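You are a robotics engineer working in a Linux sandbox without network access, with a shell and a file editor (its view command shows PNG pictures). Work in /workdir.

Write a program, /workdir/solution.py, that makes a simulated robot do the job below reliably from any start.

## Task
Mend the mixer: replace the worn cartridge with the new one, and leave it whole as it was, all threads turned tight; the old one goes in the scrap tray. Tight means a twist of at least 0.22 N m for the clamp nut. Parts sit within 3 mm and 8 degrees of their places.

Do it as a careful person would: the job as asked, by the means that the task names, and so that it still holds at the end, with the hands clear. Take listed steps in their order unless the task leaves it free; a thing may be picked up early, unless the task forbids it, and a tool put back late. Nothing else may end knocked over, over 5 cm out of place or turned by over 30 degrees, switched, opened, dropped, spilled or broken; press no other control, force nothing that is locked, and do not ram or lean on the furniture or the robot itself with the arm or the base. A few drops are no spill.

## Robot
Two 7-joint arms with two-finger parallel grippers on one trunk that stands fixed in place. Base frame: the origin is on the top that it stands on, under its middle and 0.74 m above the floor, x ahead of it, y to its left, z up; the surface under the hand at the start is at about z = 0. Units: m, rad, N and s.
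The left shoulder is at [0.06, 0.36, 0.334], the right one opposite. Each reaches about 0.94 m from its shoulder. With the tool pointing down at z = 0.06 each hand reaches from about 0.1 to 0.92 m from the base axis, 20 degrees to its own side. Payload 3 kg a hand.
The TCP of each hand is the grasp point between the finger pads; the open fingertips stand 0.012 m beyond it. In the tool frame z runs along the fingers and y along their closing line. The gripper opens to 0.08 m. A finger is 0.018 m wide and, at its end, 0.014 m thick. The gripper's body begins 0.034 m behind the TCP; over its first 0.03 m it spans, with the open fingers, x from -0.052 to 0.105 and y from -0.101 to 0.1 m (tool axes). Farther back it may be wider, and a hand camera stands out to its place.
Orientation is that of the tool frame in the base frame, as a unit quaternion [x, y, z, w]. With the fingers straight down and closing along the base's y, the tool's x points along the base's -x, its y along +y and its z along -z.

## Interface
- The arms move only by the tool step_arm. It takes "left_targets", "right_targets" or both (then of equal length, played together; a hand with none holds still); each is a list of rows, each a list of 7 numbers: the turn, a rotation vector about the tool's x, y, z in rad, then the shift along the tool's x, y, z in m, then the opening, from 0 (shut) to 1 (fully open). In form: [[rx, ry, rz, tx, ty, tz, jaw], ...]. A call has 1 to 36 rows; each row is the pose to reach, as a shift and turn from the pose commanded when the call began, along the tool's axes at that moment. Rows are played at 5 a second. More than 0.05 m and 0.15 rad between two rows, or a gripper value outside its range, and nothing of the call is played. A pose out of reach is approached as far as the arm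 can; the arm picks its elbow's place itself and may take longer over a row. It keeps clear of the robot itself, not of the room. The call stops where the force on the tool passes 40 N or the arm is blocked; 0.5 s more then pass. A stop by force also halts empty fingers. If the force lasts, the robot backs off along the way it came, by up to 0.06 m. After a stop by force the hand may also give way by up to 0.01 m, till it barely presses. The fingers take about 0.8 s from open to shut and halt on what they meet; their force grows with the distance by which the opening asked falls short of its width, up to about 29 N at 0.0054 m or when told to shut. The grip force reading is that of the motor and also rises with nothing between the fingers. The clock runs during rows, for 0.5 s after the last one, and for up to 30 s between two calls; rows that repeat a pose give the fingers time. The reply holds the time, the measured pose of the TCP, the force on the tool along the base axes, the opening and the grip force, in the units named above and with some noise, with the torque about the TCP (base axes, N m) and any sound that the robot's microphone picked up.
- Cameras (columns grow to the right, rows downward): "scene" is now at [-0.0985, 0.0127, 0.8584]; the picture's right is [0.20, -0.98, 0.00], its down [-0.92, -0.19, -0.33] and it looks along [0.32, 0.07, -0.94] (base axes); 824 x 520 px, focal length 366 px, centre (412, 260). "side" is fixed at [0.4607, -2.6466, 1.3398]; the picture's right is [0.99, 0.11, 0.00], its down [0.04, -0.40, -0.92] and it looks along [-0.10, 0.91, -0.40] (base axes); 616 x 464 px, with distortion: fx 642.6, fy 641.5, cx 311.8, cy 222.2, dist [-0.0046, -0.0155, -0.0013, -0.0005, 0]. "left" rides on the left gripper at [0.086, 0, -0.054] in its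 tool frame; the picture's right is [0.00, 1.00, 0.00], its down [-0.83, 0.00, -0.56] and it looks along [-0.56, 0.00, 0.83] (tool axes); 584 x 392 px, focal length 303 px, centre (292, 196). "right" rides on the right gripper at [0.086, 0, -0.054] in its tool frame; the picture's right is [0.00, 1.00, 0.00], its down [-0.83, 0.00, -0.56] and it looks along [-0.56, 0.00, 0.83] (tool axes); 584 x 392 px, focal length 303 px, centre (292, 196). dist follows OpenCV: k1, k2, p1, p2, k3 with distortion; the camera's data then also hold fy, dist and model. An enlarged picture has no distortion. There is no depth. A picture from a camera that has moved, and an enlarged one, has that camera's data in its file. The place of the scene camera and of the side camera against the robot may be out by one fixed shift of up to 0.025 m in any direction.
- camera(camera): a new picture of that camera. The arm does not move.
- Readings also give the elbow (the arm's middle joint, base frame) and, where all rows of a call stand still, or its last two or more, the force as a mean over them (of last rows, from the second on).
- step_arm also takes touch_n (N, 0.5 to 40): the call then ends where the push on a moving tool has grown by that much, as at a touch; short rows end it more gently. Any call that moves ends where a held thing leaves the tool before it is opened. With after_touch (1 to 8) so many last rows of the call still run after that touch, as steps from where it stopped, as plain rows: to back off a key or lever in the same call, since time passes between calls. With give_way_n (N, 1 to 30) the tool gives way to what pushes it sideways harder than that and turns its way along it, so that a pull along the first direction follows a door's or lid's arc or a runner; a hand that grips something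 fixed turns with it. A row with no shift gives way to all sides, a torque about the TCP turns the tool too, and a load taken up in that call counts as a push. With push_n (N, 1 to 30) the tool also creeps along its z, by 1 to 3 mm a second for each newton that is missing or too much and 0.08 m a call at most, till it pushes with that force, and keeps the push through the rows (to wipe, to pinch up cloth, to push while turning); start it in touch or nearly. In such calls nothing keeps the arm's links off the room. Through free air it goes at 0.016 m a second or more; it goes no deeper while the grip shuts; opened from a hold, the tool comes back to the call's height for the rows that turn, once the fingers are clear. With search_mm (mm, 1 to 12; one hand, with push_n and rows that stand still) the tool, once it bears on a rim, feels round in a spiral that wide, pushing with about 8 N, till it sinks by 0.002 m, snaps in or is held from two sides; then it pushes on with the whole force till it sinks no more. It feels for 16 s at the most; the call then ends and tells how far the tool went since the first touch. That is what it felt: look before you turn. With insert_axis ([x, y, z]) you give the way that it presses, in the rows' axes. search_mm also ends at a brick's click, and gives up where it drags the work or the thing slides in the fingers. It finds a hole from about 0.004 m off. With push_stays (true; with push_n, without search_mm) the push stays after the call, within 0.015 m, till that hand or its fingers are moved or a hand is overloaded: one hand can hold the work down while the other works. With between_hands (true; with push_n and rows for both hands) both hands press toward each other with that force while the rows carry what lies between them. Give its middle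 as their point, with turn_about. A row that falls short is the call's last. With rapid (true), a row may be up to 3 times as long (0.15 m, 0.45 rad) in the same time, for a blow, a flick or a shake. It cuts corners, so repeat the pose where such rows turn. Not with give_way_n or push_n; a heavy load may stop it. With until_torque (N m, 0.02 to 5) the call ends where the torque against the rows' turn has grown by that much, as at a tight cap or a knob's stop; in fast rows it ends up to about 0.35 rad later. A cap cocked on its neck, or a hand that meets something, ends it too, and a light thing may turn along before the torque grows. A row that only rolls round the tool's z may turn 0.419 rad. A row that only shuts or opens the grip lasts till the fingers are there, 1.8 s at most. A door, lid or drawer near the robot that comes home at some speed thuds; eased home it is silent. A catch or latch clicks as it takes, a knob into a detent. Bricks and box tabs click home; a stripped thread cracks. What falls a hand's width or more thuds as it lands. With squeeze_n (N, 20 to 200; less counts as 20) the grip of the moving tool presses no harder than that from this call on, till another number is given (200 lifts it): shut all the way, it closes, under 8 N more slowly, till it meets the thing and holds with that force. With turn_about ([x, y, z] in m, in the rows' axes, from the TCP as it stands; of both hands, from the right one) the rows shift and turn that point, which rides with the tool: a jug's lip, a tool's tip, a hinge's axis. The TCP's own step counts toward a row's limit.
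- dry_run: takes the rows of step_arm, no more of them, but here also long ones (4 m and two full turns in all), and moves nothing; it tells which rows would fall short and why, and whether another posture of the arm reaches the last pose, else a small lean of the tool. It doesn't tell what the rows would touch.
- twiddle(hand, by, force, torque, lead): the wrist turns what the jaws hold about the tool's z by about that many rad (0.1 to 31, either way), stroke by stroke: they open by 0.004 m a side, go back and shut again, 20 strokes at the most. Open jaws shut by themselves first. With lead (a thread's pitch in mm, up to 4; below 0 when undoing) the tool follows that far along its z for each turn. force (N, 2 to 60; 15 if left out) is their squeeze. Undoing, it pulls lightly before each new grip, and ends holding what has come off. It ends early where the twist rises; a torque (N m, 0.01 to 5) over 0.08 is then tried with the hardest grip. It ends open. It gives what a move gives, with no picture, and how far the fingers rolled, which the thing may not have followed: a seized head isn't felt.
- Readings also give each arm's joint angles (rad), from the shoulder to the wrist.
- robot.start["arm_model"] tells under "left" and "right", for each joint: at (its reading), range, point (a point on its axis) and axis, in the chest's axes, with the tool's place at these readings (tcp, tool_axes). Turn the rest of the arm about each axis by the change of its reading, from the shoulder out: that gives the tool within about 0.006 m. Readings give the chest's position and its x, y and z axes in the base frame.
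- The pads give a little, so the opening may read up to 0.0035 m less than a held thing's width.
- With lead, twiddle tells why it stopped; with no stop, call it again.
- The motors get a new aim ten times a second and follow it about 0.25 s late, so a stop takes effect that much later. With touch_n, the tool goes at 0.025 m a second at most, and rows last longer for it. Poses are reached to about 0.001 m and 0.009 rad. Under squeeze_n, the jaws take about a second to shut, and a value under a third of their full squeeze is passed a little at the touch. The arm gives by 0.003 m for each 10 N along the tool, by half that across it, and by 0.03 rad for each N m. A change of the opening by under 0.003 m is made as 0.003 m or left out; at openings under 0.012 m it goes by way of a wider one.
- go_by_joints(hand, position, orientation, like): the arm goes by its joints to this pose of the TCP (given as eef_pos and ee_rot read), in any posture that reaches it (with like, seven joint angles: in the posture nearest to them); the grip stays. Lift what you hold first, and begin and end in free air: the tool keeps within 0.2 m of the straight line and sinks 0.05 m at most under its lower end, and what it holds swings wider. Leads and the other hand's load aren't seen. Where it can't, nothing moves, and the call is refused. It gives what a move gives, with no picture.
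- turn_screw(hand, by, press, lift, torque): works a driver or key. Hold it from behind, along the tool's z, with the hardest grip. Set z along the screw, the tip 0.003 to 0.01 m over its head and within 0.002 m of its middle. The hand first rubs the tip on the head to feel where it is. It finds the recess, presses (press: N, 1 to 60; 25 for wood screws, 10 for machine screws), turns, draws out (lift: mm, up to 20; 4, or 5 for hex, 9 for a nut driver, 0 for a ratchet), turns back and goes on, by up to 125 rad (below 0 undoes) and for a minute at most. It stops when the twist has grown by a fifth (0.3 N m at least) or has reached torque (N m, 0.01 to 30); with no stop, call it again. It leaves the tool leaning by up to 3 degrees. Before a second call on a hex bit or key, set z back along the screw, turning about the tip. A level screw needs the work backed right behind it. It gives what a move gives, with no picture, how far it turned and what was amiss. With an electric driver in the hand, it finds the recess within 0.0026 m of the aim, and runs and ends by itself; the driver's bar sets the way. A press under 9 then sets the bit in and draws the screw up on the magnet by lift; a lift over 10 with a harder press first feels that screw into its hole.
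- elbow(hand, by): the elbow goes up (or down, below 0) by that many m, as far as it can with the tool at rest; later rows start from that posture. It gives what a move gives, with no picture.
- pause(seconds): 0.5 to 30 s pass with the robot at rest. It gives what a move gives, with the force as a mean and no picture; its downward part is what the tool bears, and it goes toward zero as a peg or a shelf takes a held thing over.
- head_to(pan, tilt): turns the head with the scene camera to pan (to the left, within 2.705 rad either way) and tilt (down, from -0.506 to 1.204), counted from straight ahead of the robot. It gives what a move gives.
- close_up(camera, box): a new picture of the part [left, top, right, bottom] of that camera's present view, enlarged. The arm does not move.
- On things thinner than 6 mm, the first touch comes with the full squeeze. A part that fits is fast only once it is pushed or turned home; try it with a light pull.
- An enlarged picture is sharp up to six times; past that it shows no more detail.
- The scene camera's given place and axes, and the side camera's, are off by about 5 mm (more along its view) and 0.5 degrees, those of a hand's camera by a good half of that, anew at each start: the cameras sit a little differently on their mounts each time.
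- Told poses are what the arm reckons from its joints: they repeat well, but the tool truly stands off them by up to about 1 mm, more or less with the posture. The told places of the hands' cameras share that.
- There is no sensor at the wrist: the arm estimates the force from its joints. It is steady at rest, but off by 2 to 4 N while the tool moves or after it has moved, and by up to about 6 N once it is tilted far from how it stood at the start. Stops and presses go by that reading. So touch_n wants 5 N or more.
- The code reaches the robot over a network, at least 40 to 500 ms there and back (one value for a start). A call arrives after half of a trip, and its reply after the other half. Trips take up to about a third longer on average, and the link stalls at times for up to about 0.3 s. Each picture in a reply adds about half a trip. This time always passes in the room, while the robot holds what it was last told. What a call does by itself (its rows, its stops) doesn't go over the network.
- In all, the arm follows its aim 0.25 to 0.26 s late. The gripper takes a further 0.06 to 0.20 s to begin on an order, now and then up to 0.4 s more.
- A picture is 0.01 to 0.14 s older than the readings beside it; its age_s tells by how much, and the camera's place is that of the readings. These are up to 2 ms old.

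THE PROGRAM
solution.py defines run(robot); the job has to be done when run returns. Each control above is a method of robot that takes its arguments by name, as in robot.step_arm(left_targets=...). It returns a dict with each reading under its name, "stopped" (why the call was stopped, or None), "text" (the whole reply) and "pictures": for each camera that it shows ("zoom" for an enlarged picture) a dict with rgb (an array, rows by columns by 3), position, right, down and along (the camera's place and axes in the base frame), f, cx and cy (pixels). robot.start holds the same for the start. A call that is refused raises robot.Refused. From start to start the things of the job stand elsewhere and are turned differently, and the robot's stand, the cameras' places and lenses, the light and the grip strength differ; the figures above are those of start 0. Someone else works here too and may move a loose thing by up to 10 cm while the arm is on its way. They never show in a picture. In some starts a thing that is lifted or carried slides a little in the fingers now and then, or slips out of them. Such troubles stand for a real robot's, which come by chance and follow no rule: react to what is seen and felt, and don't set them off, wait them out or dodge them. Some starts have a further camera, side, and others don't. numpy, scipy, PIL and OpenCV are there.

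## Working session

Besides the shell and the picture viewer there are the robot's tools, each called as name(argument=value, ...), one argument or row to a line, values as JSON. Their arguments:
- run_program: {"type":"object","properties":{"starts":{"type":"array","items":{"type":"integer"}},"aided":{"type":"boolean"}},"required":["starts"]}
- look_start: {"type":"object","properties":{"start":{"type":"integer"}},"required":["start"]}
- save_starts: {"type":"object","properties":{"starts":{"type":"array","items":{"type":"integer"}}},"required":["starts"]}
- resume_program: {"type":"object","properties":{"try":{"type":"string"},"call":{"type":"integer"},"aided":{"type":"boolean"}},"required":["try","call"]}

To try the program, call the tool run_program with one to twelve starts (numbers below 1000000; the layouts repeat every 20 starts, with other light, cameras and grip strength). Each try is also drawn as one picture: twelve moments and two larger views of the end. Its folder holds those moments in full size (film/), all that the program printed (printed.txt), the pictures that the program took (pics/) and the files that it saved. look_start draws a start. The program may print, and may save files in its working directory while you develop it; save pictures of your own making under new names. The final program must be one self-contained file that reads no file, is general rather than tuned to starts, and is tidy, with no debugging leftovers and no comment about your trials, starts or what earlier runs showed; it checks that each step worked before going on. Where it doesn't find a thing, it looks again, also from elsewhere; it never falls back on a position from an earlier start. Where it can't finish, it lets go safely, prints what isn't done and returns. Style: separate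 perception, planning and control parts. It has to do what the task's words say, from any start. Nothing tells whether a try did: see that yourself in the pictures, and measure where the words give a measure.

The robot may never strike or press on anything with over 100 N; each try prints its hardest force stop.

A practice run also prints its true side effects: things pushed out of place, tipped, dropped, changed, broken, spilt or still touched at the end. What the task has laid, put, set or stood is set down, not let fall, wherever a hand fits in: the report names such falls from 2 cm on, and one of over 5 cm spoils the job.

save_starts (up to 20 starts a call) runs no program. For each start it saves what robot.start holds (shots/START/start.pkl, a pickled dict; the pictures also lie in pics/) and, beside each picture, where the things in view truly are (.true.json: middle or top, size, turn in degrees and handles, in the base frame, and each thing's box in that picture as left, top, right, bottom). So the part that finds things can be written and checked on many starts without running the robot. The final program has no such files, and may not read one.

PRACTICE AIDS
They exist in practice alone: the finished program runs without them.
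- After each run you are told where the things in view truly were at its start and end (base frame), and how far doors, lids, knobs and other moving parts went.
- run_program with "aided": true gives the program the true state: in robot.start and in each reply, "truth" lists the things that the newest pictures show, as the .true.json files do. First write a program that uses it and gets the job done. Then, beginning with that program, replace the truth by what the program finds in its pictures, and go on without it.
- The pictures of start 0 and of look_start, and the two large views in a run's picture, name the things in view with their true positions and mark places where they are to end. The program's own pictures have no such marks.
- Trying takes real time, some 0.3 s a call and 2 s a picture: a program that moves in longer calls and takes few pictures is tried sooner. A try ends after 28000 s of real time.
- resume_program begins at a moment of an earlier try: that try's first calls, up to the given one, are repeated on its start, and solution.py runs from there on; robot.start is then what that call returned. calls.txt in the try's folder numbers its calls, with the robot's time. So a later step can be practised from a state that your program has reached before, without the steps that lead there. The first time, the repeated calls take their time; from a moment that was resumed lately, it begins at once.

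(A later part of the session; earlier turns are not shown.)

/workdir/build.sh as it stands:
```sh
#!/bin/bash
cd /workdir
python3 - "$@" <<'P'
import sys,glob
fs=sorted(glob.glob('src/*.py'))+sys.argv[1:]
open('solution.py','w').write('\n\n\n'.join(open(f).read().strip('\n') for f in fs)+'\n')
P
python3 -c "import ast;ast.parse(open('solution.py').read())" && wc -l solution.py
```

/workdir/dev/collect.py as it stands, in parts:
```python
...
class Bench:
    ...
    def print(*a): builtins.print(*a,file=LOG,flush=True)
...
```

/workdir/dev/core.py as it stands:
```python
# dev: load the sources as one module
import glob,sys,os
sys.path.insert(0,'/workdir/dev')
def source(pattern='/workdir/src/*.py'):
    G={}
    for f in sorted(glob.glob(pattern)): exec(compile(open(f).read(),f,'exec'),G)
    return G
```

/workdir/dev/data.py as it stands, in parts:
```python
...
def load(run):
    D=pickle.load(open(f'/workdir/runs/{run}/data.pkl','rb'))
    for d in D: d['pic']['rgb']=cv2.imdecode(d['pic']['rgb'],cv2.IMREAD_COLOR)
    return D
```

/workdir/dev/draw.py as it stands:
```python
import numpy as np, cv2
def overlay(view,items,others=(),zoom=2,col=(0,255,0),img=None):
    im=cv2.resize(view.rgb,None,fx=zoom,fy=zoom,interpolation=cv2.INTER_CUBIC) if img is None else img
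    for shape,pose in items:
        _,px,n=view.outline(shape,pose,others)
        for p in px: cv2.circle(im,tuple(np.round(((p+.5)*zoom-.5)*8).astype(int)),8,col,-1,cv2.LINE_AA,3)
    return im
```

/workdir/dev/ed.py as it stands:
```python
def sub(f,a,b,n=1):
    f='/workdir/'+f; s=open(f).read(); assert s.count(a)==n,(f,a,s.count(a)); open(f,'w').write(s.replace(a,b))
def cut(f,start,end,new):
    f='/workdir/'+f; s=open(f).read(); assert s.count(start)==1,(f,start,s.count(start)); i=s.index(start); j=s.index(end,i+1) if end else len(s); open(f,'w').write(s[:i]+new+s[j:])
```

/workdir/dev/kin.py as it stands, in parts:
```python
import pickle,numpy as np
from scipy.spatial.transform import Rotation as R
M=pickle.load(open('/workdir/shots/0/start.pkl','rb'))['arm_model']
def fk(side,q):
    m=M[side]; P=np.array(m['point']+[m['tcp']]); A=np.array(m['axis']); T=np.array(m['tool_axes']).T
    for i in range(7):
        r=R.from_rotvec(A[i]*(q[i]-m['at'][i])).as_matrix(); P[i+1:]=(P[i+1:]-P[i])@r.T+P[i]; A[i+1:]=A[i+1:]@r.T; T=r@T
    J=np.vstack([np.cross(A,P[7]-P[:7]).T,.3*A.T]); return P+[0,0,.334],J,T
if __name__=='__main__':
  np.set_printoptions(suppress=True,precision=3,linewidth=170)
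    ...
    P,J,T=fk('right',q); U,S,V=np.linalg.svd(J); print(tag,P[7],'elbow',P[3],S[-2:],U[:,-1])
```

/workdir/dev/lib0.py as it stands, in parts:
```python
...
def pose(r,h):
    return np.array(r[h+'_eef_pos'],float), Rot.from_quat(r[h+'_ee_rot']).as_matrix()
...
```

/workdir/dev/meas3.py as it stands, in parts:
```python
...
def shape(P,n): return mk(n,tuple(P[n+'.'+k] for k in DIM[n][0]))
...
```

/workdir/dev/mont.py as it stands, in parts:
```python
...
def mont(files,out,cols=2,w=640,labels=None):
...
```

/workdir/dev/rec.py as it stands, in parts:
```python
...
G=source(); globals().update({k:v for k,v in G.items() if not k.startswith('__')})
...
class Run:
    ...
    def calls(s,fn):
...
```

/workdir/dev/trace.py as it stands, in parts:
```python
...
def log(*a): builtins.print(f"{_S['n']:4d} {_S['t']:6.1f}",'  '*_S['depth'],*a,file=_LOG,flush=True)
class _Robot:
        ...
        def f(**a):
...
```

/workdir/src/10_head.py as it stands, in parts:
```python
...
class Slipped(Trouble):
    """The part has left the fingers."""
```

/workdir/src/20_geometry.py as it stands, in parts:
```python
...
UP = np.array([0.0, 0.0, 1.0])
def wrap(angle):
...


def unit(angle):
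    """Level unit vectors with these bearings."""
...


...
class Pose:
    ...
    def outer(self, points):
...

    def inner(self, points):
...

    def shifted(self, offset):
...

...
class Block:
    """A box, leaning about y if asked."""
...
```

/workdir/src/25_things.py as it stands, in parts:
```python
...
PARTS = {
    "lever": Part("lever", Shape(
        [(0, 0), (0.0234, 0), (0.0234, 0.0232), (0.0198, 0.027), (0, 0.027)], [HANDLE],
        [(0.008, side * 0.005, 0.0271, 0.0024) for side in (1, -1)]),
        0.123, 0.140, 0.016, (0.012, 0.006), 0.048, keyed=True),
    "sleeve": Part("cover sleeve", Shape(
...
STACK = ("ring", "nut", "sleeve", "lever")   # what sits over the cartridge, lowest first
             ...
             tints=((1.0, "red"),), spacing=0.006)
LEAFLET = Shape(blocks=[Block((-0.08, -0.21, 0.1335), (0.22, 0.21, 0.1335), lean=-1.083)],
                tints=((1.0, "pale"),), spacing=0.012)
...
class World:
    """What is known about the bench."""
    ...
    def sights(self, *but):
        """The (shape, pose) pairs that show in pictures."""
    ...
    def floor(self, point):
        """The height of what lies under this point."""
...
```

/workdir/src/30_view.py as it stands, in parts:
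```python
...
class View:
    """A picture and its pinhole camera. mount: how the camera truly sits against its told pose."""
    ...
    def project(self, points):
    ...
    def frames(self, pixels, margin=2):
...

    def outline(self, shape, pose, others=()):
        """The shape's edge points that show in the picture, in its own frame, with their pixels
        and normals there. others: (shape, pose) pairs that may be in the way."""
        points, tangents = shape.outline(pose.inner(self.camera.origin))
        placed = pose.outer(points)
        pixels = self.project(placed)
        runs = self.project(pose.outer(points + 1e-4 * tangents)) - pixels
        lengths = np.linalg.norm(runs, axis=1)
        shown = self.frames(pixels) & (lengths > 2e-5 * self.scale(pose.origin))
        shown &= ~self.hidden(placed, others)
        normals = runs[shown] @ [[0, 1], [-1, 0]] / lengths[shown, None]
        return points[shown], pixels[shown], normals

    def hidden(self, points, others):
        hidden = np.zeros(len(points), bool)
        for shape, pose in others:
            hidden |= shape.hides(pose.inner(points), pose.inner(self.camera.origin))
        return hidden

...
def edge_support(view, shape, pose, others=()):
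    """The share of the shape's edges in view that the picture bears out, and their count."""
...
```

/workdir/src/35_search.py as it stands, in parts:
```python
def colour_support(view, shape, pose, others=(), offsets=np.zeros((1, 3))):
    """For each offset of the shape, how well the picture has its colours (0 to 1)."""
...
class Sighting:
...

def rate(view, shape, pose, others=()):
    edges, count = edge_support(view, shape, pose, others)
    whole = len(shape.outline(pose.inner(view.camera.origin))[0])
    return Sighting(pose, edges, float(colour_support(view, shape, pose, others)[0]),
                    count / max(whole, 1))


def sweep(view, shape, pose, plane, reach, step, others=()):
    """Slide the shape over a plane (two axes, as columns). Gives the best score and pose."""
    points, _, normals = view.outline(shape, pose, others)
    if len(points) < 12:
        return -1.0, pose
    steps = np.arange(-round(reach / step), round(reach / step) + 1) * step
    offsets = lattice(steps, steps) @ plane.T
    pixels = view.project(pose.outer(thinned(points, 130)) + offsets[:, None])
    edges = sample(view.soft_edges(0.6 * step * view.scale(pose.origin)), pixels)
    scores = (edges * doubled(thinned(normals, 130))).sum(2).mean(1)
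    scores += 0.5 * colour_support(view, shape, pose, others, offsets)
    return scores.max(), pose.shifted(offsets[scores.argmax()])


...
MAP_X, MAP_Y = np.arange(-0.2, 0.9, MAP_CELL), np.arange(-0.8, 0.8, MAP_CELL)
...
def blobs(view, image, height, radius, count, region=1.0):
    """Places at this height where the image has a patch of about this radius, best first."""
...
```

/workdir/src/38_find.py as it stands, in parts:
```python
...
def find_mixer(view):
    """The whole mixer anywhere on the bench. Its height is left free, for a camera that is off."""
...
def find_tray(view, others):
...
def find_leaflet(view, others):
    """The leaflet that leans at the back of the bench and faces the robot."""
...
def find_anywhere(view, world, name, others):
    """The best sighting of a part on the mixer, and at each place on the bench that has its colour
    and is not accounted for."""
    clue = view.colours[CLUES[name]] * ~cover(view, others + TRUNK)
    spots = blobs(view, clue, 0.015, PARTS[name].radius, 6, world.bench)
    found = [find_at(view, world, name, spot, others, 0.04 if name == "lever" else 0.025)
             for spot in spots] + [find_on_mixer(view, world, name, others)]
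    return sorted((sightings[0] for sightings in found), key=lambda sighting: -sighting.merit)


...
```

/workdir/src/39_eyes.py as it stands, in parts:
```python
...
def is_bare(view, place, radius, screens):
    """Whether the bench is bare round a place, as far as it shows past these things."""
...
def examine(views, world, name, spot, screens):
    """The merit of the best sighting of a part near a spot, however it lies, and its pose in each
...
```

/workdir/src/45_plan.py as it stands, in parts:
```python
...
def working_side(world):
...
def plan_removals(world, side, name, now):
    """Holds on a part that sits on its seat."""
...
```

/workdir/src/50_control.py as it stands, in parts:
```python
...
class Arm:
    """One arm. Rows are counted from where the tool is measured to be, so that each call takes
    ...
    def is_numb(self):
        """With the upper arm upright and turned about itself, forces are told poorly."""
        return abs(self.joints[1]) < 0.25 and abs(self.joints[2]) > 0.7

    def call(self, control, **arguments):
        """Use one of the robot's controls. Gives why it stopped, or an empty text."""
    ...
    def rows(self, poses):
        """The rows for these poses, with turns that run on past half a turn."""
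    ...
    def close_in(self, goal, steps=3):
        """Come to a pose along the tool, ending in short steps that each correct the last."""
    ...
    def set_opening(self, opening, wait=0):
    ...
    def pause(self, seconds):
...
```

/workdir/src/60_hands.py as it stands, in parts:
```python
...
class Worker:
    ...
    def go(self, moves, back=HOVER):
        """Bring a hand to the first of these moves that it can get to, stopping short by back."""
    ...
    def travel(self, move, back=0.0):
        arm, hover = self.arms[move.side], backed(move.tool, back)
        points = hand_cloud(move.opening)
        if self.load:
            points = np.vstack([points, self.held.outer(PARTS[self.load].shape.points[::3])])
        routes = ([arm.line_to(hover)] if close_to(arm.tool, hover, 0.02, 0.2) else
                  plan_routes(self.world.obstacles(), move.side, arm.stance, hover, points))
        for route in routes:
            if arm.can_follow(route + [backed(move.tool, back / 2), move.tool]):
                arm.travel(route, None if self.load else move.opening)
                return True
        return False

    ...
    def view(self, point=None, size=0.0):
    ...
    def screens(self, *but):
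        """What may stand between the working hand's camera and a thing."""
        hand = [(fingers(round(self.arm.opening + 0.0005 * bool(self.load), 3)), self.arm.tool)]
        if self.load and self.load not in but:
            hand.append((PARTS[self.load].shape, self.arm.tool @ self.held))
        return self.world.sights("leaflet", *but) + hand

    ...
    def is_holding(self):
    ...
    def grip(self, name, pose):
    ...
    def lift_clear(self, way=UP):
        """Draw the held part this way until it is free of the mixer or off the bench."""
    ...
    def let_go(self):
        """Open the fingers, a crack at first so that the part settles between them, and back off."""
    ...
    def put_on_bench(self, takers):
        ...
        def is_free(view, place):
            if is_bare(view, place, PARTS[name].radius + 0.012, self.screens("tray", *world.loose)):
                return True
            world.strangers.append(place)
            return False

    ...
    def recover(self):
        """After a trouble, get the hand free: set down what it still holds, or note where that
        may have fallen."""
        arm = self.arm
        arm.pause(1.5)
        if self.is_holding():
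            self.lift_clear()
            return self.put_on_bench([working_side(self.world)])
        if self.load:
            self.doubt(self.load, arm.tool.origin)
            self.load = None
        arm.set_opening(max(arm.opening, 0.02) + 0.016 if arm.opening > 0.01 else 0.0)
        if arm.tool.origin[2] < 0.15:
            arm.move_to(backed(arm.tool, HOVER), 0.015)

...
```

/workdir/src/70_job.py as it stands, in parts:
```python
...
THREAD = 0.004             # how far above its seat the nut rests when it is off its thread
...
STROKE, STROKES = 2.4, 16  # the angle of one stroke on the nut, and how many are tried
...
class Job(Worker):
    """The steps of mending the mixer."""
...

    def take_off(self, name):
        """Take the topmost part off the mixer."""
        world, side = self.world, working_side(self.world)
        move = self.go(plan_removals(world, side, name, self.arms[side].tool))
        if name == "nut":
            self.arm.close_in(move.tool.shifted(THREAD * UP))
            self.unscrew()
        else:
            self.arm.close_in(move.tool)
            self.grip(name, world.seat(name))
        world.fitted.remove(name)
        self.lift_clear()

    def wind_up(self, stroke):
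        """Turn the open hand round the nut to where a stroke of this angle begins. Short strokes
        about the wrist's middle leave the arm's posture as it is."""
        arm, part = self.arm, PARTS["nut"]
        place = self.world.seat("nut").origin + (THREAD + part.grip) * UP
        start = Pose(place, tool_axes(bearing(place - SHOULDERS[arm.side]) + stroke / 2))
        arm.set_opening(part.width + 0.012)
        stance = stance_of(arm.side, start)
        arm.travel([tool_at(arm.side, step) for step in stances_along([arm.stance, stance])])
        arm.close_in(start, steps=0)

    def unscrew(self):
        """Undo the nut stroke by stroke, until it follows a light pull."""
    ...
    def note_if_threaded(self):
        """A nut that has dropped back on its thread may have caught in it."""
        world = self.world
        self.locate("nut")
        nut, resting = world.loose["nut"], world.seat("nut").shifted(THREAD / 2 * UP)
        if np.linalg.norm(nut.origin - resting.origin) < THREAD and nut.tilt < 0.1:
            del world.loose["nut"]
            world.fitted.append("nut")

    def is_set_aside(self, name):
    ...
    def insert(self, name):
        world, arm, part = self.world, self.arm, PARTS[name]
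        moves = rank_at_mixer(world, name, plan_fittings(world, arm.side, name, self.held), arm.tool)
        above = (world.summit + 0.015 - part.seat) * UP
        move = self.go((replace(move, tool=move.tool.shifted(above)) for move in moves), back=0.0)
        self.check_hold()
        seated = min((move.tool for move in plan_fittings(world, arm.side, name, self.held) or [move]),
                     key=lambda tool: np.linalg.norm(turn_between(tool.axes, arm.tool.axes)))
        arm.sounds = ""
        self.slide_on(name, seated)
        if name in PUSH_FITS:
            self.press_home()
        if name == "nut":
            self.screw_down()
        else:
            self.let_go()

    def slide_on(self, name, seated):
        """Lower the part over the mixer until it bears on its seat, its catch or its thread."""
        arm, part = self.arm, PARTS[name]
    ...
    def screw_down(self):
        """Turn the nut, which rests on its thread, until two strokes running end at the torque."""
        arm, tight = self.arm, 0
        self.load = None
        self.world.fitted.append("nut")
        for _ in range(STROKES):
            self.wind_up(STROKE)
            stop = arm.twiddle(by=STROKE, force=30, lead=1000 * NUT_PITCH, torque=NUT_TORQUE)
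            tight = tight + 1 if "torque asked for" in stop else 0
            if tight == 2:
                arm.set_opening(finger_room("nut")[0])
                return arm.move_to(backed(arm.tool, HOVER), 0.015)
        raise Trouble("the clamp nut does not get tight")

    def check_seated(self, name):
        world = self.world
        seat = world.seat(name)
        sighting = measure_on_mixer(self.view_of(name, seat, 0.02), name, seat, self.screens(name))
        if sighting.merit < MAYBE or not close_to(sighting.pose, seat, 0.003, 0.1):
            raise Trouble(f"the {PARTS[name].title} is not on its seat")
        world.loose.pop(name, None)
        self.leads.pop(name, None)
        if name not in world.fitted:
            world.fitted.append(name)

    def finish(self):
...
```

```bash
cd /workdir && W=200 ./lg 024_start1 | grep -v dry_run | sed -n '/fit sleeve/,$p' | head -50; for s in 13 1; do grep -E 'probe|TORQUE|torque' runs/024_start$s/log.txt | sed 's/  */ /g' | cut -c1-150| head -20; done
```

```text
 365 752.8 > fit sleeve
 365 752.8 > pick_up sleeve
 368 759.5 = go right [280.3 320.5 18.7] twist,pitch,roll [46. 0. 0.]
 369 759.5 = find_again sleeve m0.56(0.56,1.00,1.00) at[280.4 320.7 1.2] tilt 0 ERR[0.4 0.7 1.2] (true tilt 0)
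 377 771.6 = find_in_hand m0.48(0.48,1.00,0.87)
 377 771.6 = check_hold sleeve [-0.2 0. 20. ] lean -0.0 o 0.0547 at[279.7 320.3 79.2] tilt 0 ERR[ 0.7 0.3 -0.8] (true tilt 0)
 377 771.6 > insert sleeve
 379 773.8 . step_arm stopped in row 6 (right hand): the held thing left the tool; the commanded pose is now the measured one heard: thud [254.3 268.9 185.2] [0.7, 1.2, 0.4] 
 379 773.8 !! go a part slipped out of the right hand
 379 773.8 > recover
 381 776.7 > fit sleeve
 381 776.7 > pick_up sleeve
 381 776.7 > hunt sleeve [254.6 269. 184.9]
 383 781.5 = go right [254.6 269. 240. ] twist,pitch,roll [-62. -0. 0.]
 384 781.5 = find_anywhere sleeve m0.70 [ 81. 770. 27.] t90 | m0.64 [345. 291. 26.] t87 | m0.25 [260. 759. 27.] t90 TRUE [0.46, 0.51, 0.016] 180
 384 781.5 > inspect sleeve [ 66.5 764. 27. ]
 390 804.0 = go left [ 66.5 764. 111. ] twist,pitch,roll [-22. -0. 0.]
 391 804.0 = examine sleeve 1 m0.55 at[ 55. 749.5 24.6] tilt 66 ERR~[-404.9 254.2 15. ] (true tilt 180)
 393 811.1 = go left [ 55.1 764.2 126. ] twist,pitch,roll [67. -0. 0.]
 394 811.1 = examine sleeve 2 m0.29 at[ 77.8 756.5 25.4] tilt 82 ERR~[-382.2 262.3 11.7] (true tilt 180)
 397 821.7 = go left [ 77.8 772.4 122.7] twist,pitch,roll [-110. -0. 0.]
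 398 821.7 = examine sleeve 3 m0.12 at[ 64.9 771. 35.5] tilt 108 ERR~[-395.1 276.2 14.6] (true tilt 180)
 398 821.7 = inspect None
 398 821.7 > inspect sleeve [360.2 288.3 27. ]
   (+4 dry)
 410 846.2 = go right [341.7 280.7 151. ] twist,pitch,roll [44. -0. -0.]
 411 846.2 = examine sleeve 1 m0.61 at[337.7 289.5 24.5] tilt 70 ERR~[-107.5 -223.4 13.9] (true tilt 180)
 413 853.0 = go right [306.3 267.4 154.9] twist,pitch,roll [-44. -0. 0.]
 414 853.0 = examine sleeve 2 m0.31 at[377.2 281.9 24.4] tilt 87 ERR~[ -98.5 -225. 9.3] (true tilt 180)
 417 862.4 = go right [342.3 238.8 150.3] twist,pitch,roll [87. -0. 0.]
 418 862.4 = examine sleeve 3 m0.39 at[335. 274.4 24. ] tilt 70 ERR~[-110.3 -238.5 13.5] (true tilt 180)
 418 862.4 = inspect at[334.8 274.5 24. ] tilt 70 ERR~[-110.5 -238.5 13.5] (true tilt 180)
 418 862.4 !! go no hand gets there
 418 862.4 > recover
 420 872.8 > fit sleeve
 420 872.8 > pick_up sleeve
 420 872.8 !! go no hand gets there
 420 872.8 > recover
 422 879.8 > fit sleeve
 422 879.8 > pick_up sleeve
 422 879.8 !! go no hand gets there
 422 879.8 > recover
 424 886.6 > fit sleeve
 424 886.6 > pick_up sleeve
 424 886.6 !! go no hand gets there
 424 886.6 > recover
 426 893.5 > fit sleeve
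 426 893.5 > pick_up sleeve
 426 893.5 !! go no hand gets there
 426 893.5 > recover
 286 642.7 . twiddle the twist at the wrist rose to the torque asked for fingers rolled: 1.536 [281.7 149.9 109.7] [-0.9, 0.6, -0.9] [0.719, 0.419, 0.
 290 661.5 . twiddle the twist at the wrist rose to the torque asked for fingers rolled: 0.017 [282.3 149.1 110.6] [-0.5, -0.2, 1.0] [0.555, 0.454, 0.
 298 676.1 probe -0.007 [-0.11, -0.16, -0.54]
 299 677.6 probe -0.023 [0.06, 0.14, -0.4]
 300 679.0 probe -0.043 [0.06, 0.24, -0.28]
 301 680.4 probe -0.072 [0.06, 0.16, -0.24]
 302 681.9 probe -0.087 [0.04, 0.38, -0.16]
 303 683.3 probe -0.112 [-0.06, -0.24, -0.38]
 304 684.7 probe -0.131 [0.11, 0.26, -0.3]
 305 686.1 probe -0.152 [-0.02, 0.18, -0.11]
 306 687.6 probe -0.172 [-0.12, 0.18, -0.11]
 307 689.1 probe -0.201 [-0.08, 0.16, 0.08]
 308 690.5 probe -0.221 [-0.13, -0.25, -0.23]
 309 691.9 probe -0.239 [-0.01, 0.11, 0.03]
 310 693.3 probe -0.255 [-0.26, -0.56, -0.33]
 311 694.8 probe -0.263 [-0.16, 0.13, -0.55]
 317 717.0 . twiddle the twist at the wrist rose to the torque asked for fingers rolled: 0.035 [281.3 150.8 109.8] [-1.3, 0.2, 0.0] [0.557, 0.461, 0.5
 321 734.2 . twiddle the twist at the wrist rose to the torque asked for fingers rolled: 0.017 [281.6 150.1 110.7] [0.1, 0.8, -0.2] [0.55, 0.457, 0.59
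 327 668.1 . twiddle the twist at the wrist rose to the torque asked for fingers rolled: 1.553 [181.8 99.5 109.8] [-1.2, 0.1, 1.5] [0.745, 0.243, 0.52
 331 685.6 . twiddle the twist at the wrist rose to the torque asked for fingers rolled: 0.0 [182.1 100. 110.3] [-2.1, 0.7, 1.5] [0.524, 0.29, 0.735, 
 339 699.0 probe -0.004 [-0.12, -0.17, -0.13]
 340 700.1 probe -0.026 [-0.18, -0.03, -0.05]
 341 701.3 probe -0.048 [-0.18, 0.28, -0.03]
 342 702.5 probe -0.067 [-0.29, -0.15, -0.13]
 343 703.7 probe -0.091 [-0.16, 0.15, -0.12]
 344 704.9 probe -0.109 [-0.06, 0.64, -0.01]
 345 706.1 probe -0.119 [-0.15, 0.63, -0.25]
 346 707.3 probe -0.129 [-0.22, -0.33, -0.66]
 347 708.5 probe -0.159 [-0.21, 0.45, -0.38]
 348 709.7 probe -0.172 [-0.12, -0.16, -0.66]
 349 710.9 probe -0.194 [-0.1, 0.46, -0.45]
 350 712.0 probe -0.214 [-0.12, -0.07, -0.67]
 351 713.2 probe -0.237 [-0.16, 0.5, -0.38]
 352 714.4 probe -0.261 [-0.06, 0.51, -0.38]
 358 734.4 . twiddle the twist at the wrist rose to the torque asked for fingers rolled: 0.0 [182.9 99.5 110.1] [-1.6, 1.3, 0.0] [0.515, 0.291, 0.742,
 362 749.4 . twiddle the twist at the wrist rose to the torque asked for fingers rolled: 0.0 [183.4 99.2 110.4] [-0.3, 0.6, -0.3] [0.508, 0.291, 0.747
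```

```bash
cd /workdir && cat > dev/t_show.py <<'E'
from rec import *
from draw import overlay; from mont import mont
r=Run(sys.argv[1]); N=[int(x) for x in sys.argv[2:]]; ims=[]; L=[]
for n,a,truth in r.calls('find_anywhere'):
    if n in N:
        v,w,name,scr=a; w.bench=np.ones((len(MAP_X),len(MAP_Y)),bool); f=find_anywhere(v,w,name,scr)
        ims.append(overlay(v,[(PARTS[name].shape,s.pose) for s in f[:3]]+[(LEAFLET,w.leaflet)],scr)); L.append('any %d'%n)
for n,a,truth in r.calls('examine'):
    if n in N:
        m,p=examine(*a); ims.append(overlay(a[0][-1],[(PARTS[a[2]].shape,p[-1])],a[4])); L.append('ex %d m%.2f'%(n,m))
mont(ims,'/tmp/o.png',2,900,L)
E
cd dev; python3 t_show.py 024_start1 384 391 411 418
```

```text
(no output)
```

View /tmp/o.png

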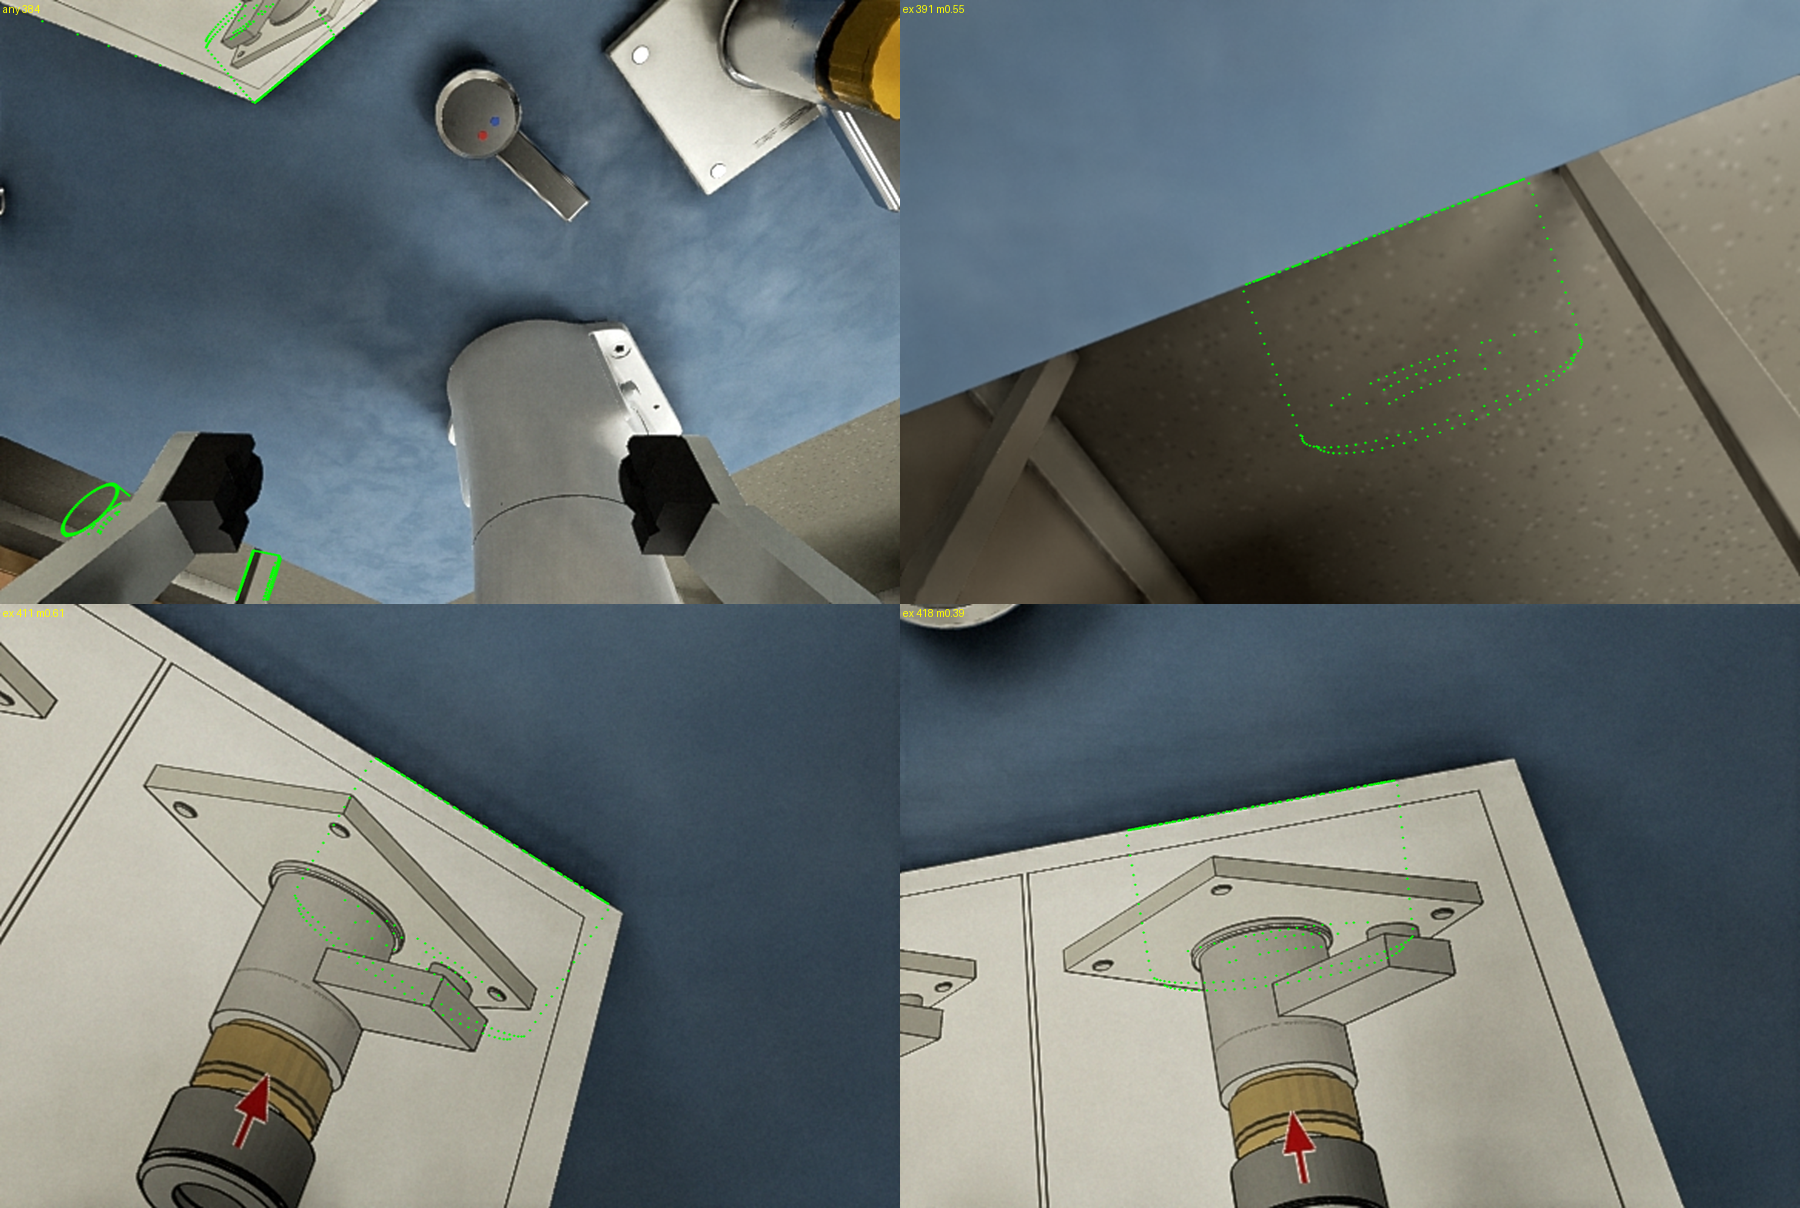

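```bash
cd /workdir/dev && cat > kin2.py <<'E'
from kin import *
from scipy.optimize import least_squares
np.set_printoptions(suppress=True,precision=2,linewidth=170)
def ik(p,q3,q0):
    def f(x):
        q=np.r_[x[:2],q3,x[2:]]; P,J,T=fk('right',q)
        az=np.arctan2(p[1]+.36,p[0]-.06); want=R.from_euler('ZXY',[az,0,np.pi]).as_matrix()
        return np.r_[P[7]-p,.3*R.from_matrix(T@want.T).as_rotvec()]
    s=least_squares(f,np.delete(q0,2)); return np.r_[s.x[:2],q3,s.x[2:]],s.cost
for p in ([.182,0,.11],[.232,0,.11],[.282,0,.11],[.182,.05,.11],[.182,.1,.11]):
    print(p); q=np.array([1.2,0,0,2.7,0,.4,0]); p=np.array(p)
    for q3 in (0,.3,.6,.9,1.1,1.3,1.4,1.45,1.5):
        q,c=ik(p,q3,q); P,J,T=fk('right',q); J=J.copy(); J[3:]/=.3
        A=np.linalg.pinv(J.T); print('  ',q,'cost %.0e'%c,'gain N/Nm %.1f'%np.linalg.svd(A[:3])[1][0])
E
python3 kin2.py
```

```text
[0.182, 0, 0.11]
   [1.24 0.   0.   2.79 0.   0.35 0.  ] cost 4e-20 gain N/Nm 5.2
   [ 0.94  0.    0.3   2.79 -0.    0.35  0.  ] cost 6e-25 gain N/Nm 7.2
   [ 0.64  0.    0.6   2.79 -0.01  0.35  0.  ] cost 6e-23 gain N/Nm 12.0
   [ 0.34  0.    0.9   2.79 -0.01  0.35  0.01] cost 3e-21 gain N/Nm 20.7
   [ 0.14  0.01  1.1   2.79 -0.02  0.35  0.01] cost 1e-24 gain N/Nm 31.8
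   [-0.06  0.01  1.3   2.79 -0.03  0.35  0.02] cost 5e-18 gain N/Nm 58.6
   [-0.17  0.02  1.4   2.79 -0.05  0.35  0.04] cost 1e-20 gain N/Nm 95.4
   [-0.22  0.03  1.45  2.79 -0.08  0.35  0.06] cost 5e-24 gain N/Nm 126.4
   [-0.3   0.07  1.5   2.79 -0.19  0.36  0.13] cost 1e-08 gain N/Nm 89.9
[0.232, 0, 0.11]
   [1.13 0.04 0.   2.73 0.   0.37 0.  ] cost 1e-20 gain N/Nm 4.9
   [ 0.82  0.05  0.3   2.73 -0.04  0.37  0.03] cost 1e-24 gain N/Nm 6.8
   [ 0.51  0.05  0.6   2.73 -0.09  0.37  0.06] cost 3e-22 gain N/Nm 11.4
   [ 0.19  0.07  0.9   2.73 -0.16  0.37  0.11] cost 9e-20 gain N/Nm 19.2
   [-0.03  0.11  1.1   2.72 -0.26  0.38  0.19] cost 8e-22 gain N/Nm 26.9
   [-0.29  0.24  1.3   2.7  -0.58  0.44  0.41] cost 2e-25 gain N/Nm 22.3
   [-0.45  0.59  1.4   2.64 -1.05  0.68  0.73] cost 5e-25 gain N/Nm 10.0
   [-0.5   0.9   1.45  2.62 -1.28  0.95  0.85] cost 3e-29 gain N/Nm 6.8
   [-0.55  1.33  1.5   2.6  -1.5   1.33  0.91] cost 1e-24 gain N/Nm 5.0
[0.282, 0, 0.11]
   [ 1.02  0.1   0.    2.65 -0.    0.39  0.  ] cost 7e-17 gain N/Nm 4.6
   [ 0.7   0.1   0.3   2.65 -0.08  0.39  0.06] cost 3e-24 gain N/Nm 6.3
   [ 0.39  0.12  0.6   2.65 -0.17  0.4   0.12] cost 2e-21 gain N/Nm 10.1
   [ 0.06  0.16  0.9   2.65 -0.33  0.41  0.23] cost 5e-18 gain N/Nm 15.4
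   [-0.17  0.25  1.1   2.63 -0.52  0.45  0.37] cost 1e-19 gain N/Nm 16.7
   [-0.42  0.51  1.3   2.58 -0.93  0.63  0.65] cost 3e-19 gain N/Nm 10.5
   [-0.52  0.84  1.4   2.55 -1.22  0.9   0.82] cost 2e-19 gain N/Nm 6.8
   [-0.56  1.09  1.45  2.53 -1.37  1.11  0.87] cost 3e-17 gain N/Nm 5.5
   [-0.59  1.39  1.5   2.53 -1.53  1.39  0.9 ] cost 8e-18 gain N/Nm 4.6
[0.182, 0.05, 0.11]
   [ 1.28  0.11  0.    2.64 -0.    0.4   0.  ] cost 3e-20 gain N/Nm 4.6
   [ 0.97  0.11  0.3   2.64 -0.09  0.4   0.06] cost 3e-24 gain N/Nm 6.2
   [ 0.65  0.13  0.6   2.64 -0.19  0.4   0.14] cost 2e-21 gain N/Nm 9.9
   [ 0.32  0.18  0.9   2.63 -0.35  0.42  0.25] cost 8e-18 gain N/Nm 14.6
   [ 0.09  0.27  1.1   2.61 -0.56  0.47  0.4 ] cost 8e-20 gain N/Nm 15.4
   [-0.15  0.55  1.3   2.56 -0.97  0.66  0.67] cost 2e-23 gain N/Nm 9.7
   [-0.25  0.88  1.4   2.53 -1.24  0.93  0.82] cost 4e-21 gain N/Nm 6.5
   [-0.29  1.11  1.45  2.52 -1.38  1.13  0.88] cost 7e-18 gain N/Nm 5.3
   [-0.32  1.4   1.5   2.51 -1.53  1.39  0.9 ] cost 2e-18 gain N/Nm 4.6
[0.182, 0.1, 0.11]
   [ 1.31  0.21  0.    2.48 -0.    0.45  0.  ] cost 2e-29 gain N/Nm 4.3
   [ 0.99  0.22  0.3   2.48 -0.15  0.46  0.1 ] cost 8e-24 gain N/Nm 5.3
   [ 0.67  0.26  0.6   2.47 -0.32  0.48  0.23] cost 9e-21 gain N/Nm 7.6
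   [ 0.34  0.36  0.9   2.45 -0.57  0.53  0.4 ] cost 1e-17 gain N/Nm 9.2
   [ 0.13  0.51  1.1   2.43 -0.81  0.64  0.57] cost 3e-23 gain N/Nm 8.5
   [-0.06  0.83  1.3   2.38 -1.15  0.89  0.76] cost 5e-23 gain N/Nm 6.1
   [-0.13  1.1   1.4   2.37 -1.34  1.13  0.84] cost 2e-30 gain N/Nm 5.0
   [-0.15  1.27  1.45  2.36 -1.44  1.27  0.86] cost 2e-21 gain N/Nm 4.6
   [-0.17  1.45  1.5   2.36 -1.54  1.44  0.87] cost 1e-21 gain N/Nm 4.4
```

```bash
cd /workdir && python3 - <<'E'
import sys; sys.path.insert(0,'dev')
from ed import *
cut('src/30_view.py','    def outline(self','    def hidden(self','''    def outline(self, shape, pose, others=()):
        """The shape's edge points that show in the picture, in its own frame, with their pixels
        and normals there. others: (shape, pose) pairs that may be in the way. Points that crowd
        together in the picture count as one."""
        points, tangents = shape.outline(pose.inner(self.camera.origin))
        placed, scale = pose.outer(points), self.scale(pose.origin)
        pixels = self.project(placed)
        runs = self.project(pose.outer(points + 1e-4 * tangents)) - pixels
        lengths = np.linalg.norm(runs, axis=1)
        shown = np.flatnonzero(self.frames(pixels) & (lengths > 2e-5 * scale)
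                               & ~self.hidden(placed, others))
        cells = np.floor(pixels[shown] / (0.75 * shape.spacing * scale)) @ [1, 1e4]
        shown = shown[np.sort(np.unique(cells, return_index=True)[1])]
        return points[shown], pixels[shown], runs[shown] @ [[0, 1], [-1, 0]] / lengths[shown, None]

''')
cut('src/35_search.py','def rate(view','def sweep','''def rate(view, shape, pose, others=()):
    outline = pose.outer(shape.outline(pose.inner(view.camera.origin))[0])
    shown = view.frames(view.project(outline)) & ~view.hidden(outline, others)
    return Sighting(pose, edge_support(view, shape, pose, others)[0],
                    float(colour_support(view, shape, pose, others)[0]),
                    shown.sum() / max(len(shown), 1))


''')
sub('src/25_things.py','Block((-0.08, -0.21, 0.1335), (0.22, 0.21, 0.1335), lean=-1.083)','Block((-0.08, -0.21, 0.133), (0.22, 0.21, 0.134), lean=-1.083)')
sub('src/60_hands.py','return self.world.sights("leaflet", *but) + hand','return self.world.sights(*but) + hand')
sub('src/60_hands.py','self.screens("tray", *world.loose)','self.screens("tray", "leaflet", *world.loose)')
sub('src/60_hands.py','''            if is_bare(view, place, PARTS[name].radius + 0.012, self.screens("tray", "leaflet", *world.loose)):
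''','''            screens = self.screens("tray", "leaflet", *world.loose)
            if is_bare(view, place, PARTS[name].radius + 0.012, screens):
''')
sub('src/38_find.py','''    spots = blobs(view, clue, 0.015, PARTS[name].radius, 6, world.bench)
''','''    spots = blobs(view, clue, 0.015, PARTS[name].radius, 6,
                  ndimage.binary_erosion(world.bench, iterations=5))
''')
sub('src/50_control.py','abs(self.joints[1]) < 0.25 and abs(self.joints[2]) > 0.7','abs(self.joints[1]) < 0.3 and abs(self.joints[2]) > 0.4')
sub('src/60_hands.py','''        arm.pause(1.5)
        if self.is_holding():''','''        if self.load:
            arm.pause(1.5)
        if self.is_holding():''')
cut('src/70_job.py','    def take_off(self','    def wind_up','''    def reach_round(self, name, rise=0.0):
        """Bring the working hand's open fingers round a part on the mixer."""
        side = working_side(self.world)
        move = self.go(plan_removals(self.world, side, name, self.arms[side].tool))
        self.arm.close_in(move.tool.shifted(rise * UP))

    def take_off(self, name):
        """Take the topmost part off the mixer."""
        if name == "nut":
            self.reach_round(name, THREAD)
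            self.unscrew()
        else:
            self.reach_round(name)
            self.grip(name, self.world.seat(name))
        self.world.fitted.remove(name)
        self.lift_clear()

''')
sub('src/70_job.py','''        if name == "nut":
            self.screw_down()
        else:
            self.let_go()
''','''        self.let_go()
        if name == "nut":
            self.screw_down()
''')
sub('src/70_job.py','''        self.load = None
        self.world.fitted.append("nut")
        for _ in range(STROKES):''','''        self.note_fitted("nut")
        self.reach_round("nut", THREAD)
        for _ in range(STROKES):''')
sub('src/70_job.py','''            del world.loose["nut"]
            world.fitted.append("nut")
''','''            self.note_fitted("nut")
''')
sub('src/70_job.py','''        world.loose.pop(name, None)
        self.leads.pop(name, None)
        if name not in world.fitted:
            world.fitted.append(name)
''','''        self.note_fitted(name)

    def note_fitted(self, name):
        self.world.loose.pop(name, None)
        self.leads.pop(name, None)
        if name not in self.world.fitted:
            self.world.fitted.append(name)
''')
sub('src/70_job.py','''        world = self.world
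        seat = world.seat(name)
        sighting''','''        seat = self.world.seat(name)
        sighting''')
E
cd dev; cat t_scene.py | head -30; (python3 t_merit.py '02[24]_*' | grep merit > /tmp/a.txt & python3 t_scene.py > /tmp/b.txt 2>&1; wait; cat /tmp/a.txt; cut -c1-150 /tmp/b.txt | tail -22)
```

```text
from core import source
import numpy as np, cv2, pickle, json, time, glob
from mont import mont
from draw import overlay
G=source('/workdir/src/[123]*.py'); globals().update(G)
np.set_printoptions(suppress=True,precision=3,linewidth=170)
ims=[]
for s in range(20):
    st=pickle.load(open(f'/workdir/shots/{s}/start.pkl','rb')); v=View(st['pictures']['scene']); t0=time.time()
    T={t['name']:t for t in json.load(open(glob.glob(f'/workdir/shots/{s}/pics/*scene.true.json')[0]))['things']}
    m=find_mixer(v); t1=time.time(); e=m.pose.origin-[*T['cover sleeve']['centre'][:2],0]
    v=View(st['pictures']['scene']); v.camera=v.camera.shifted(-e); mp=m.pose.shifted(-e)
    t=find_tray(v,[(MIXER,mp)]); t2=time.time(); l=find_leaflet(v,[(MIXER,mp)]); t3=time.time()
    L=T['mixer leaflet']; h=np.radians(L['yaw']+90); foot=np.array([*L['centre'][:2],0])-.0965*unit(h)
    print(s,'mix',e,round(np.degrees(wrap(m.pose.heading-np.pi))),round(m.merit,2),'tray',t.pose.origin-[*T['scrap tray'].get('top',T['scrap tray'].get('centre'))[:2],0],round((np.degrees(t.pose.heading)-T['scrap tray']['yaw']+90)%180-90),round(t.merit,2),
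      'leaf',l.pose.origin-foot,round(np.degrees(l.pose.heading-h)),round(l.merit,2),np.diff([t0,t1,t2,t3]).round(1))
    if s in(0,2,11,19): ims.append(overlay(v,[(MIXER,mp),(TRAY,t.pose),(LEAFLET,l.pose)],zoom=3)[100:1100,700:2000])
mont(ims,'/workdir/m.png',2,900)
('lever', np.True_) 27 merit pct [60.5 61.3 64.3 69.1] edges [60.5 61.3 64.3] col [95.1 96.7 99.8]
('new', np.True_) 18 merit pct [51.7 57.9 61.9 68.5] edges [51.7 57.9 61.9] col [87.4 88.  95. ]
('nut', np.True_) 40 merit pct [41.1 49.5 54.6 61.8] edges [41.1 49.5 54.6] col [73.9 84.3 93.7]
('old', np.True_) 22 merit pct [47.4 58.6 65.2 70.6] edges [47.4 58.6 65.2] col [75.6 82.2 95. ]
('ring', np.True_) 27 merit pct [46.4 48.8 60.4 70.5] edges [46.4 48.8 60.4] col [80.1 88.3 99.3]
('sleeve', np.True_) 29 merit pct [42.7 45.7 50.9 60.5] edges [42.7 45.7 50.9] col [ 91.1  96.5 100. ]
Traceback (most recent call last):
  File "/workdir/dev/t_scene.py", line 11, in <module>
    m=find_mixer(v); t1=time.time(); e=m.pose.origin-[*T['cover sleeve']['centre'][:2],0]
                                       ^^^^^^
AttributeError: 'Pose' object has no attribute 'pose'
```

```bash
cd /workdir/dev && cat > t_scene.py <<'E'
from rec import *
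import time
M={}
_b=G['best_of']
def b(s,l): M['m']=s[0].merit if s else 0; return _b(s,0)
G['best_of']=b
for s in map(int,sys.argv[1:]):
    st=pickle.load(open(f'/workdir/shots/{s}/start.pkl','rb')); v=View(st['pictures']['scene'])
    T={t['name']:t for t in json.load(open(glob.glob(f'/workdir/shots/{s}/pics/*scene.true.json')[0]))['things']}
    m=find_mixer(v); mm=M['m']; e=m.origin-[*T['cover sleeve']['centre'][:2],0]
    v=View(st['pictures']['scene']); v.camera=v.camera.shifted(-e); w=World(mixer=m.shifted(-e),fitted=['old',*STACK])
    w.leaflet=l=find_leaflet(v,w.sights()); ml=M['m']; t=find_tray(v,w.sights('leaflet')); mt=M['m']
    L=T['mixer leaflet']; h=np.radians(L['yaw']+90); foot=np.array([*L['centre'][:2],0])-.0965*unit(h)
    print(s,'mix',e*1e3,round(np.degrees(wrap(m.heading-np.pi))),round(mm,2),'tray',(t.origin-[*T['scrap tray'].get('top',T['scrap tray'].get('centre'))[:2],0])*1e3,round((np.degrees(t.heading)-T['scrap tray']['yaw']+90)%180-90),round(mt,2),
      'leaf',(l.origin-foot)*1e3,round(np.degrees(l.heading-h)),round(ml,2))
E
(python3 t_scene.py $(seq 0 9) > /tmp/a.txt 2>&1 & python3 t_scene.py $(seq 10 19) > /tmp/b.txt 2>&1; wait; cat /tmp/a.txt /tmp/b.txt)
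```

```text
0 mix [-20.6   5.6   0.9] 0 0.59 tray [-0.3  1.7  0. ] 0 0.5 leaf [-0.2 -1.7  2.6] 0 0.91
1 mix [15.9  7.1  8.4] 0 0.66 tray [-1.3 -1.  -0. ] -1 0.55 leaf [ 1.9 -2.3  1.4] 0 0.69
2 mix [8.  4.3 3.3] 1 0.66 tray [-0.1 -1.6  0. ] 0 0.58 leaf [0.5 0.4 5.2] 1 0.89
3 mix [-12.1  22.7  -0.2] 1 0.58 tray [ 1.9  3.3 -0. ] 0 0.57 leaf [-1.7  2.6  1.3] 1 0.76
4 mix [-13.6   7.3   4.7] 0 0.58 tray [-0.4 -0.7 -0. ] 0 0.57 leaf [0.7 0.1 2.9] -1 0.8
5 mix [-13.6  13.3   1.5] -1 0.59 tray [-1.4  0.2 -0. ] -1 0.64 leaf [3.6 1.2 4.6] -1 0.85
6 mix [-16.3   5.6   1.5] 0 0.64 tray [-0.7 -0.2 -0. ] 0 0.61 leaf [-0.   0.4  3.3] -1 0.84
7 mix [-16.7  -5.5   2.5] 0 0.66 tray [ 1.1 -1.6 -0. ] 1 0.53 leaf [1.5 2.1 4.7] 0 0.91
8 mix [16.5  5.5  3.8] 0 0.58 tray [-0.5  0.7 -0. ] 0 0.48 leaf [-0.1 -1.9  3.6] 0 0.94
9 mix [18.8  1.9  3.5] -1 0.6 tray [ 0.8 -1.8 -0. ] 0 0.61 leaf [ 3.7 -0.6  0.9] 0 0.68
10 mix [-18.5  -0.4   2.1] 0 0.56 tray [-0.2 -1.1  0. ] 0 0.48 leaf [ 1.8 -2.5  1.1] 0 0.71
11 mix [-5.4 15.8  5.2] 1 0.62 tray [ 2.2 -1.8 -0. ] 1 0.54 leaf [ 1.2 -0.9 -0.2] 1 0.69
12 mix [ -4.4 -11.6  -1.8] 0 0.59 tray [ 0.5 -0.2  0. ] 1 0.61 leaf [ 1.8 -0.   3.7] 0 0.88
13 mix [ 13.1 -14.2   7.7] 0 0.66 tray [ 0.4 -4.6  0. ] 0 0.56 leaf [ 3.2 -1.8  0.4] 0 0.71
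14 mix [-12.1   7.4   2.8] 1 0.62 tray [ 0.6 -1.4 -0. ] 0 0.58 leaf [ 5.9 -1.1  1. ] -1 0.57
15 mix [-7.3 10.7  5.3] 0 0.65 tray [-0.6 -2.7  0. ] 1 0.58 leaf [ 3.1 -0.8  2.1] 0 0.7
16 mix [16.2  7.5  4.4] -1 0.59 tray [-0.4 -1.8  0. ] 1 0.58 leaf [ 2.9 -0.2  0.8] 0 0.65
17 mix [ 3.  -0.8  3.8] 1 0.66 tray [ 0.9 -2.3  0. ] 0 0.53 leaf [ 2.5 -0.2  0.9] 0 0.7
18 mix [  6.3 -18.8   4.5] 0 0.61 tray [-0.7 -1.4  0. ] 0 0.61 leaf [1.5 0.6 3.8] 0 0.69
19 mix [-9.2 -1.7 -0.3] 0 0.6 tray [-1.7  1.3 -0. ] 0 0.5 leaf [ 1.6 -0.7  0.4] 0 0.79
```

```bash
cd /workdir && cat > dev/p_drop.py <<'E'
_rng=np.random.default_rng(); _drops={}; _atravel=Arm.travel; _jtravel=Job.travel
DROPS=dict(lever=2,sleeve=2,nut=1,ring=1,old=1,new=2)
def _travel(self,move,back=0.0):
    name=self.load
    if name and not _S.get('rescuing') and _drops.get(name,0)<DROPS[name] and _rng.random()<.6:
        def cutshort(arm,poses,opening=None):
            Arm.travel=_atravel
            k=int(_rng.integers(1,max(2,min(len(poses),20)))); rows=arm.rows((poses+poses[-1:]*3)[:k+2])
            for row in rows[arm.side+'_targets'][k-1:]: row[6]=1.0
            arm.call('step_arm',**rows); arm.set_opening(0.0); _drops[name]=_drops.get(name,0)+1
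            log('DROPPED',name,arm.tool.origin*1000); raise Slipped('(dropped for practice)')
        Arm.travel=cutshort
    try: return _jtravel(self,move,back)
    finally: Arm.travel=_atravel
Job.travel=_travel
TRIES=12
E
./build.sh dev/trace.py dev/p_drop.py
```

```text
2306 solution.py
```

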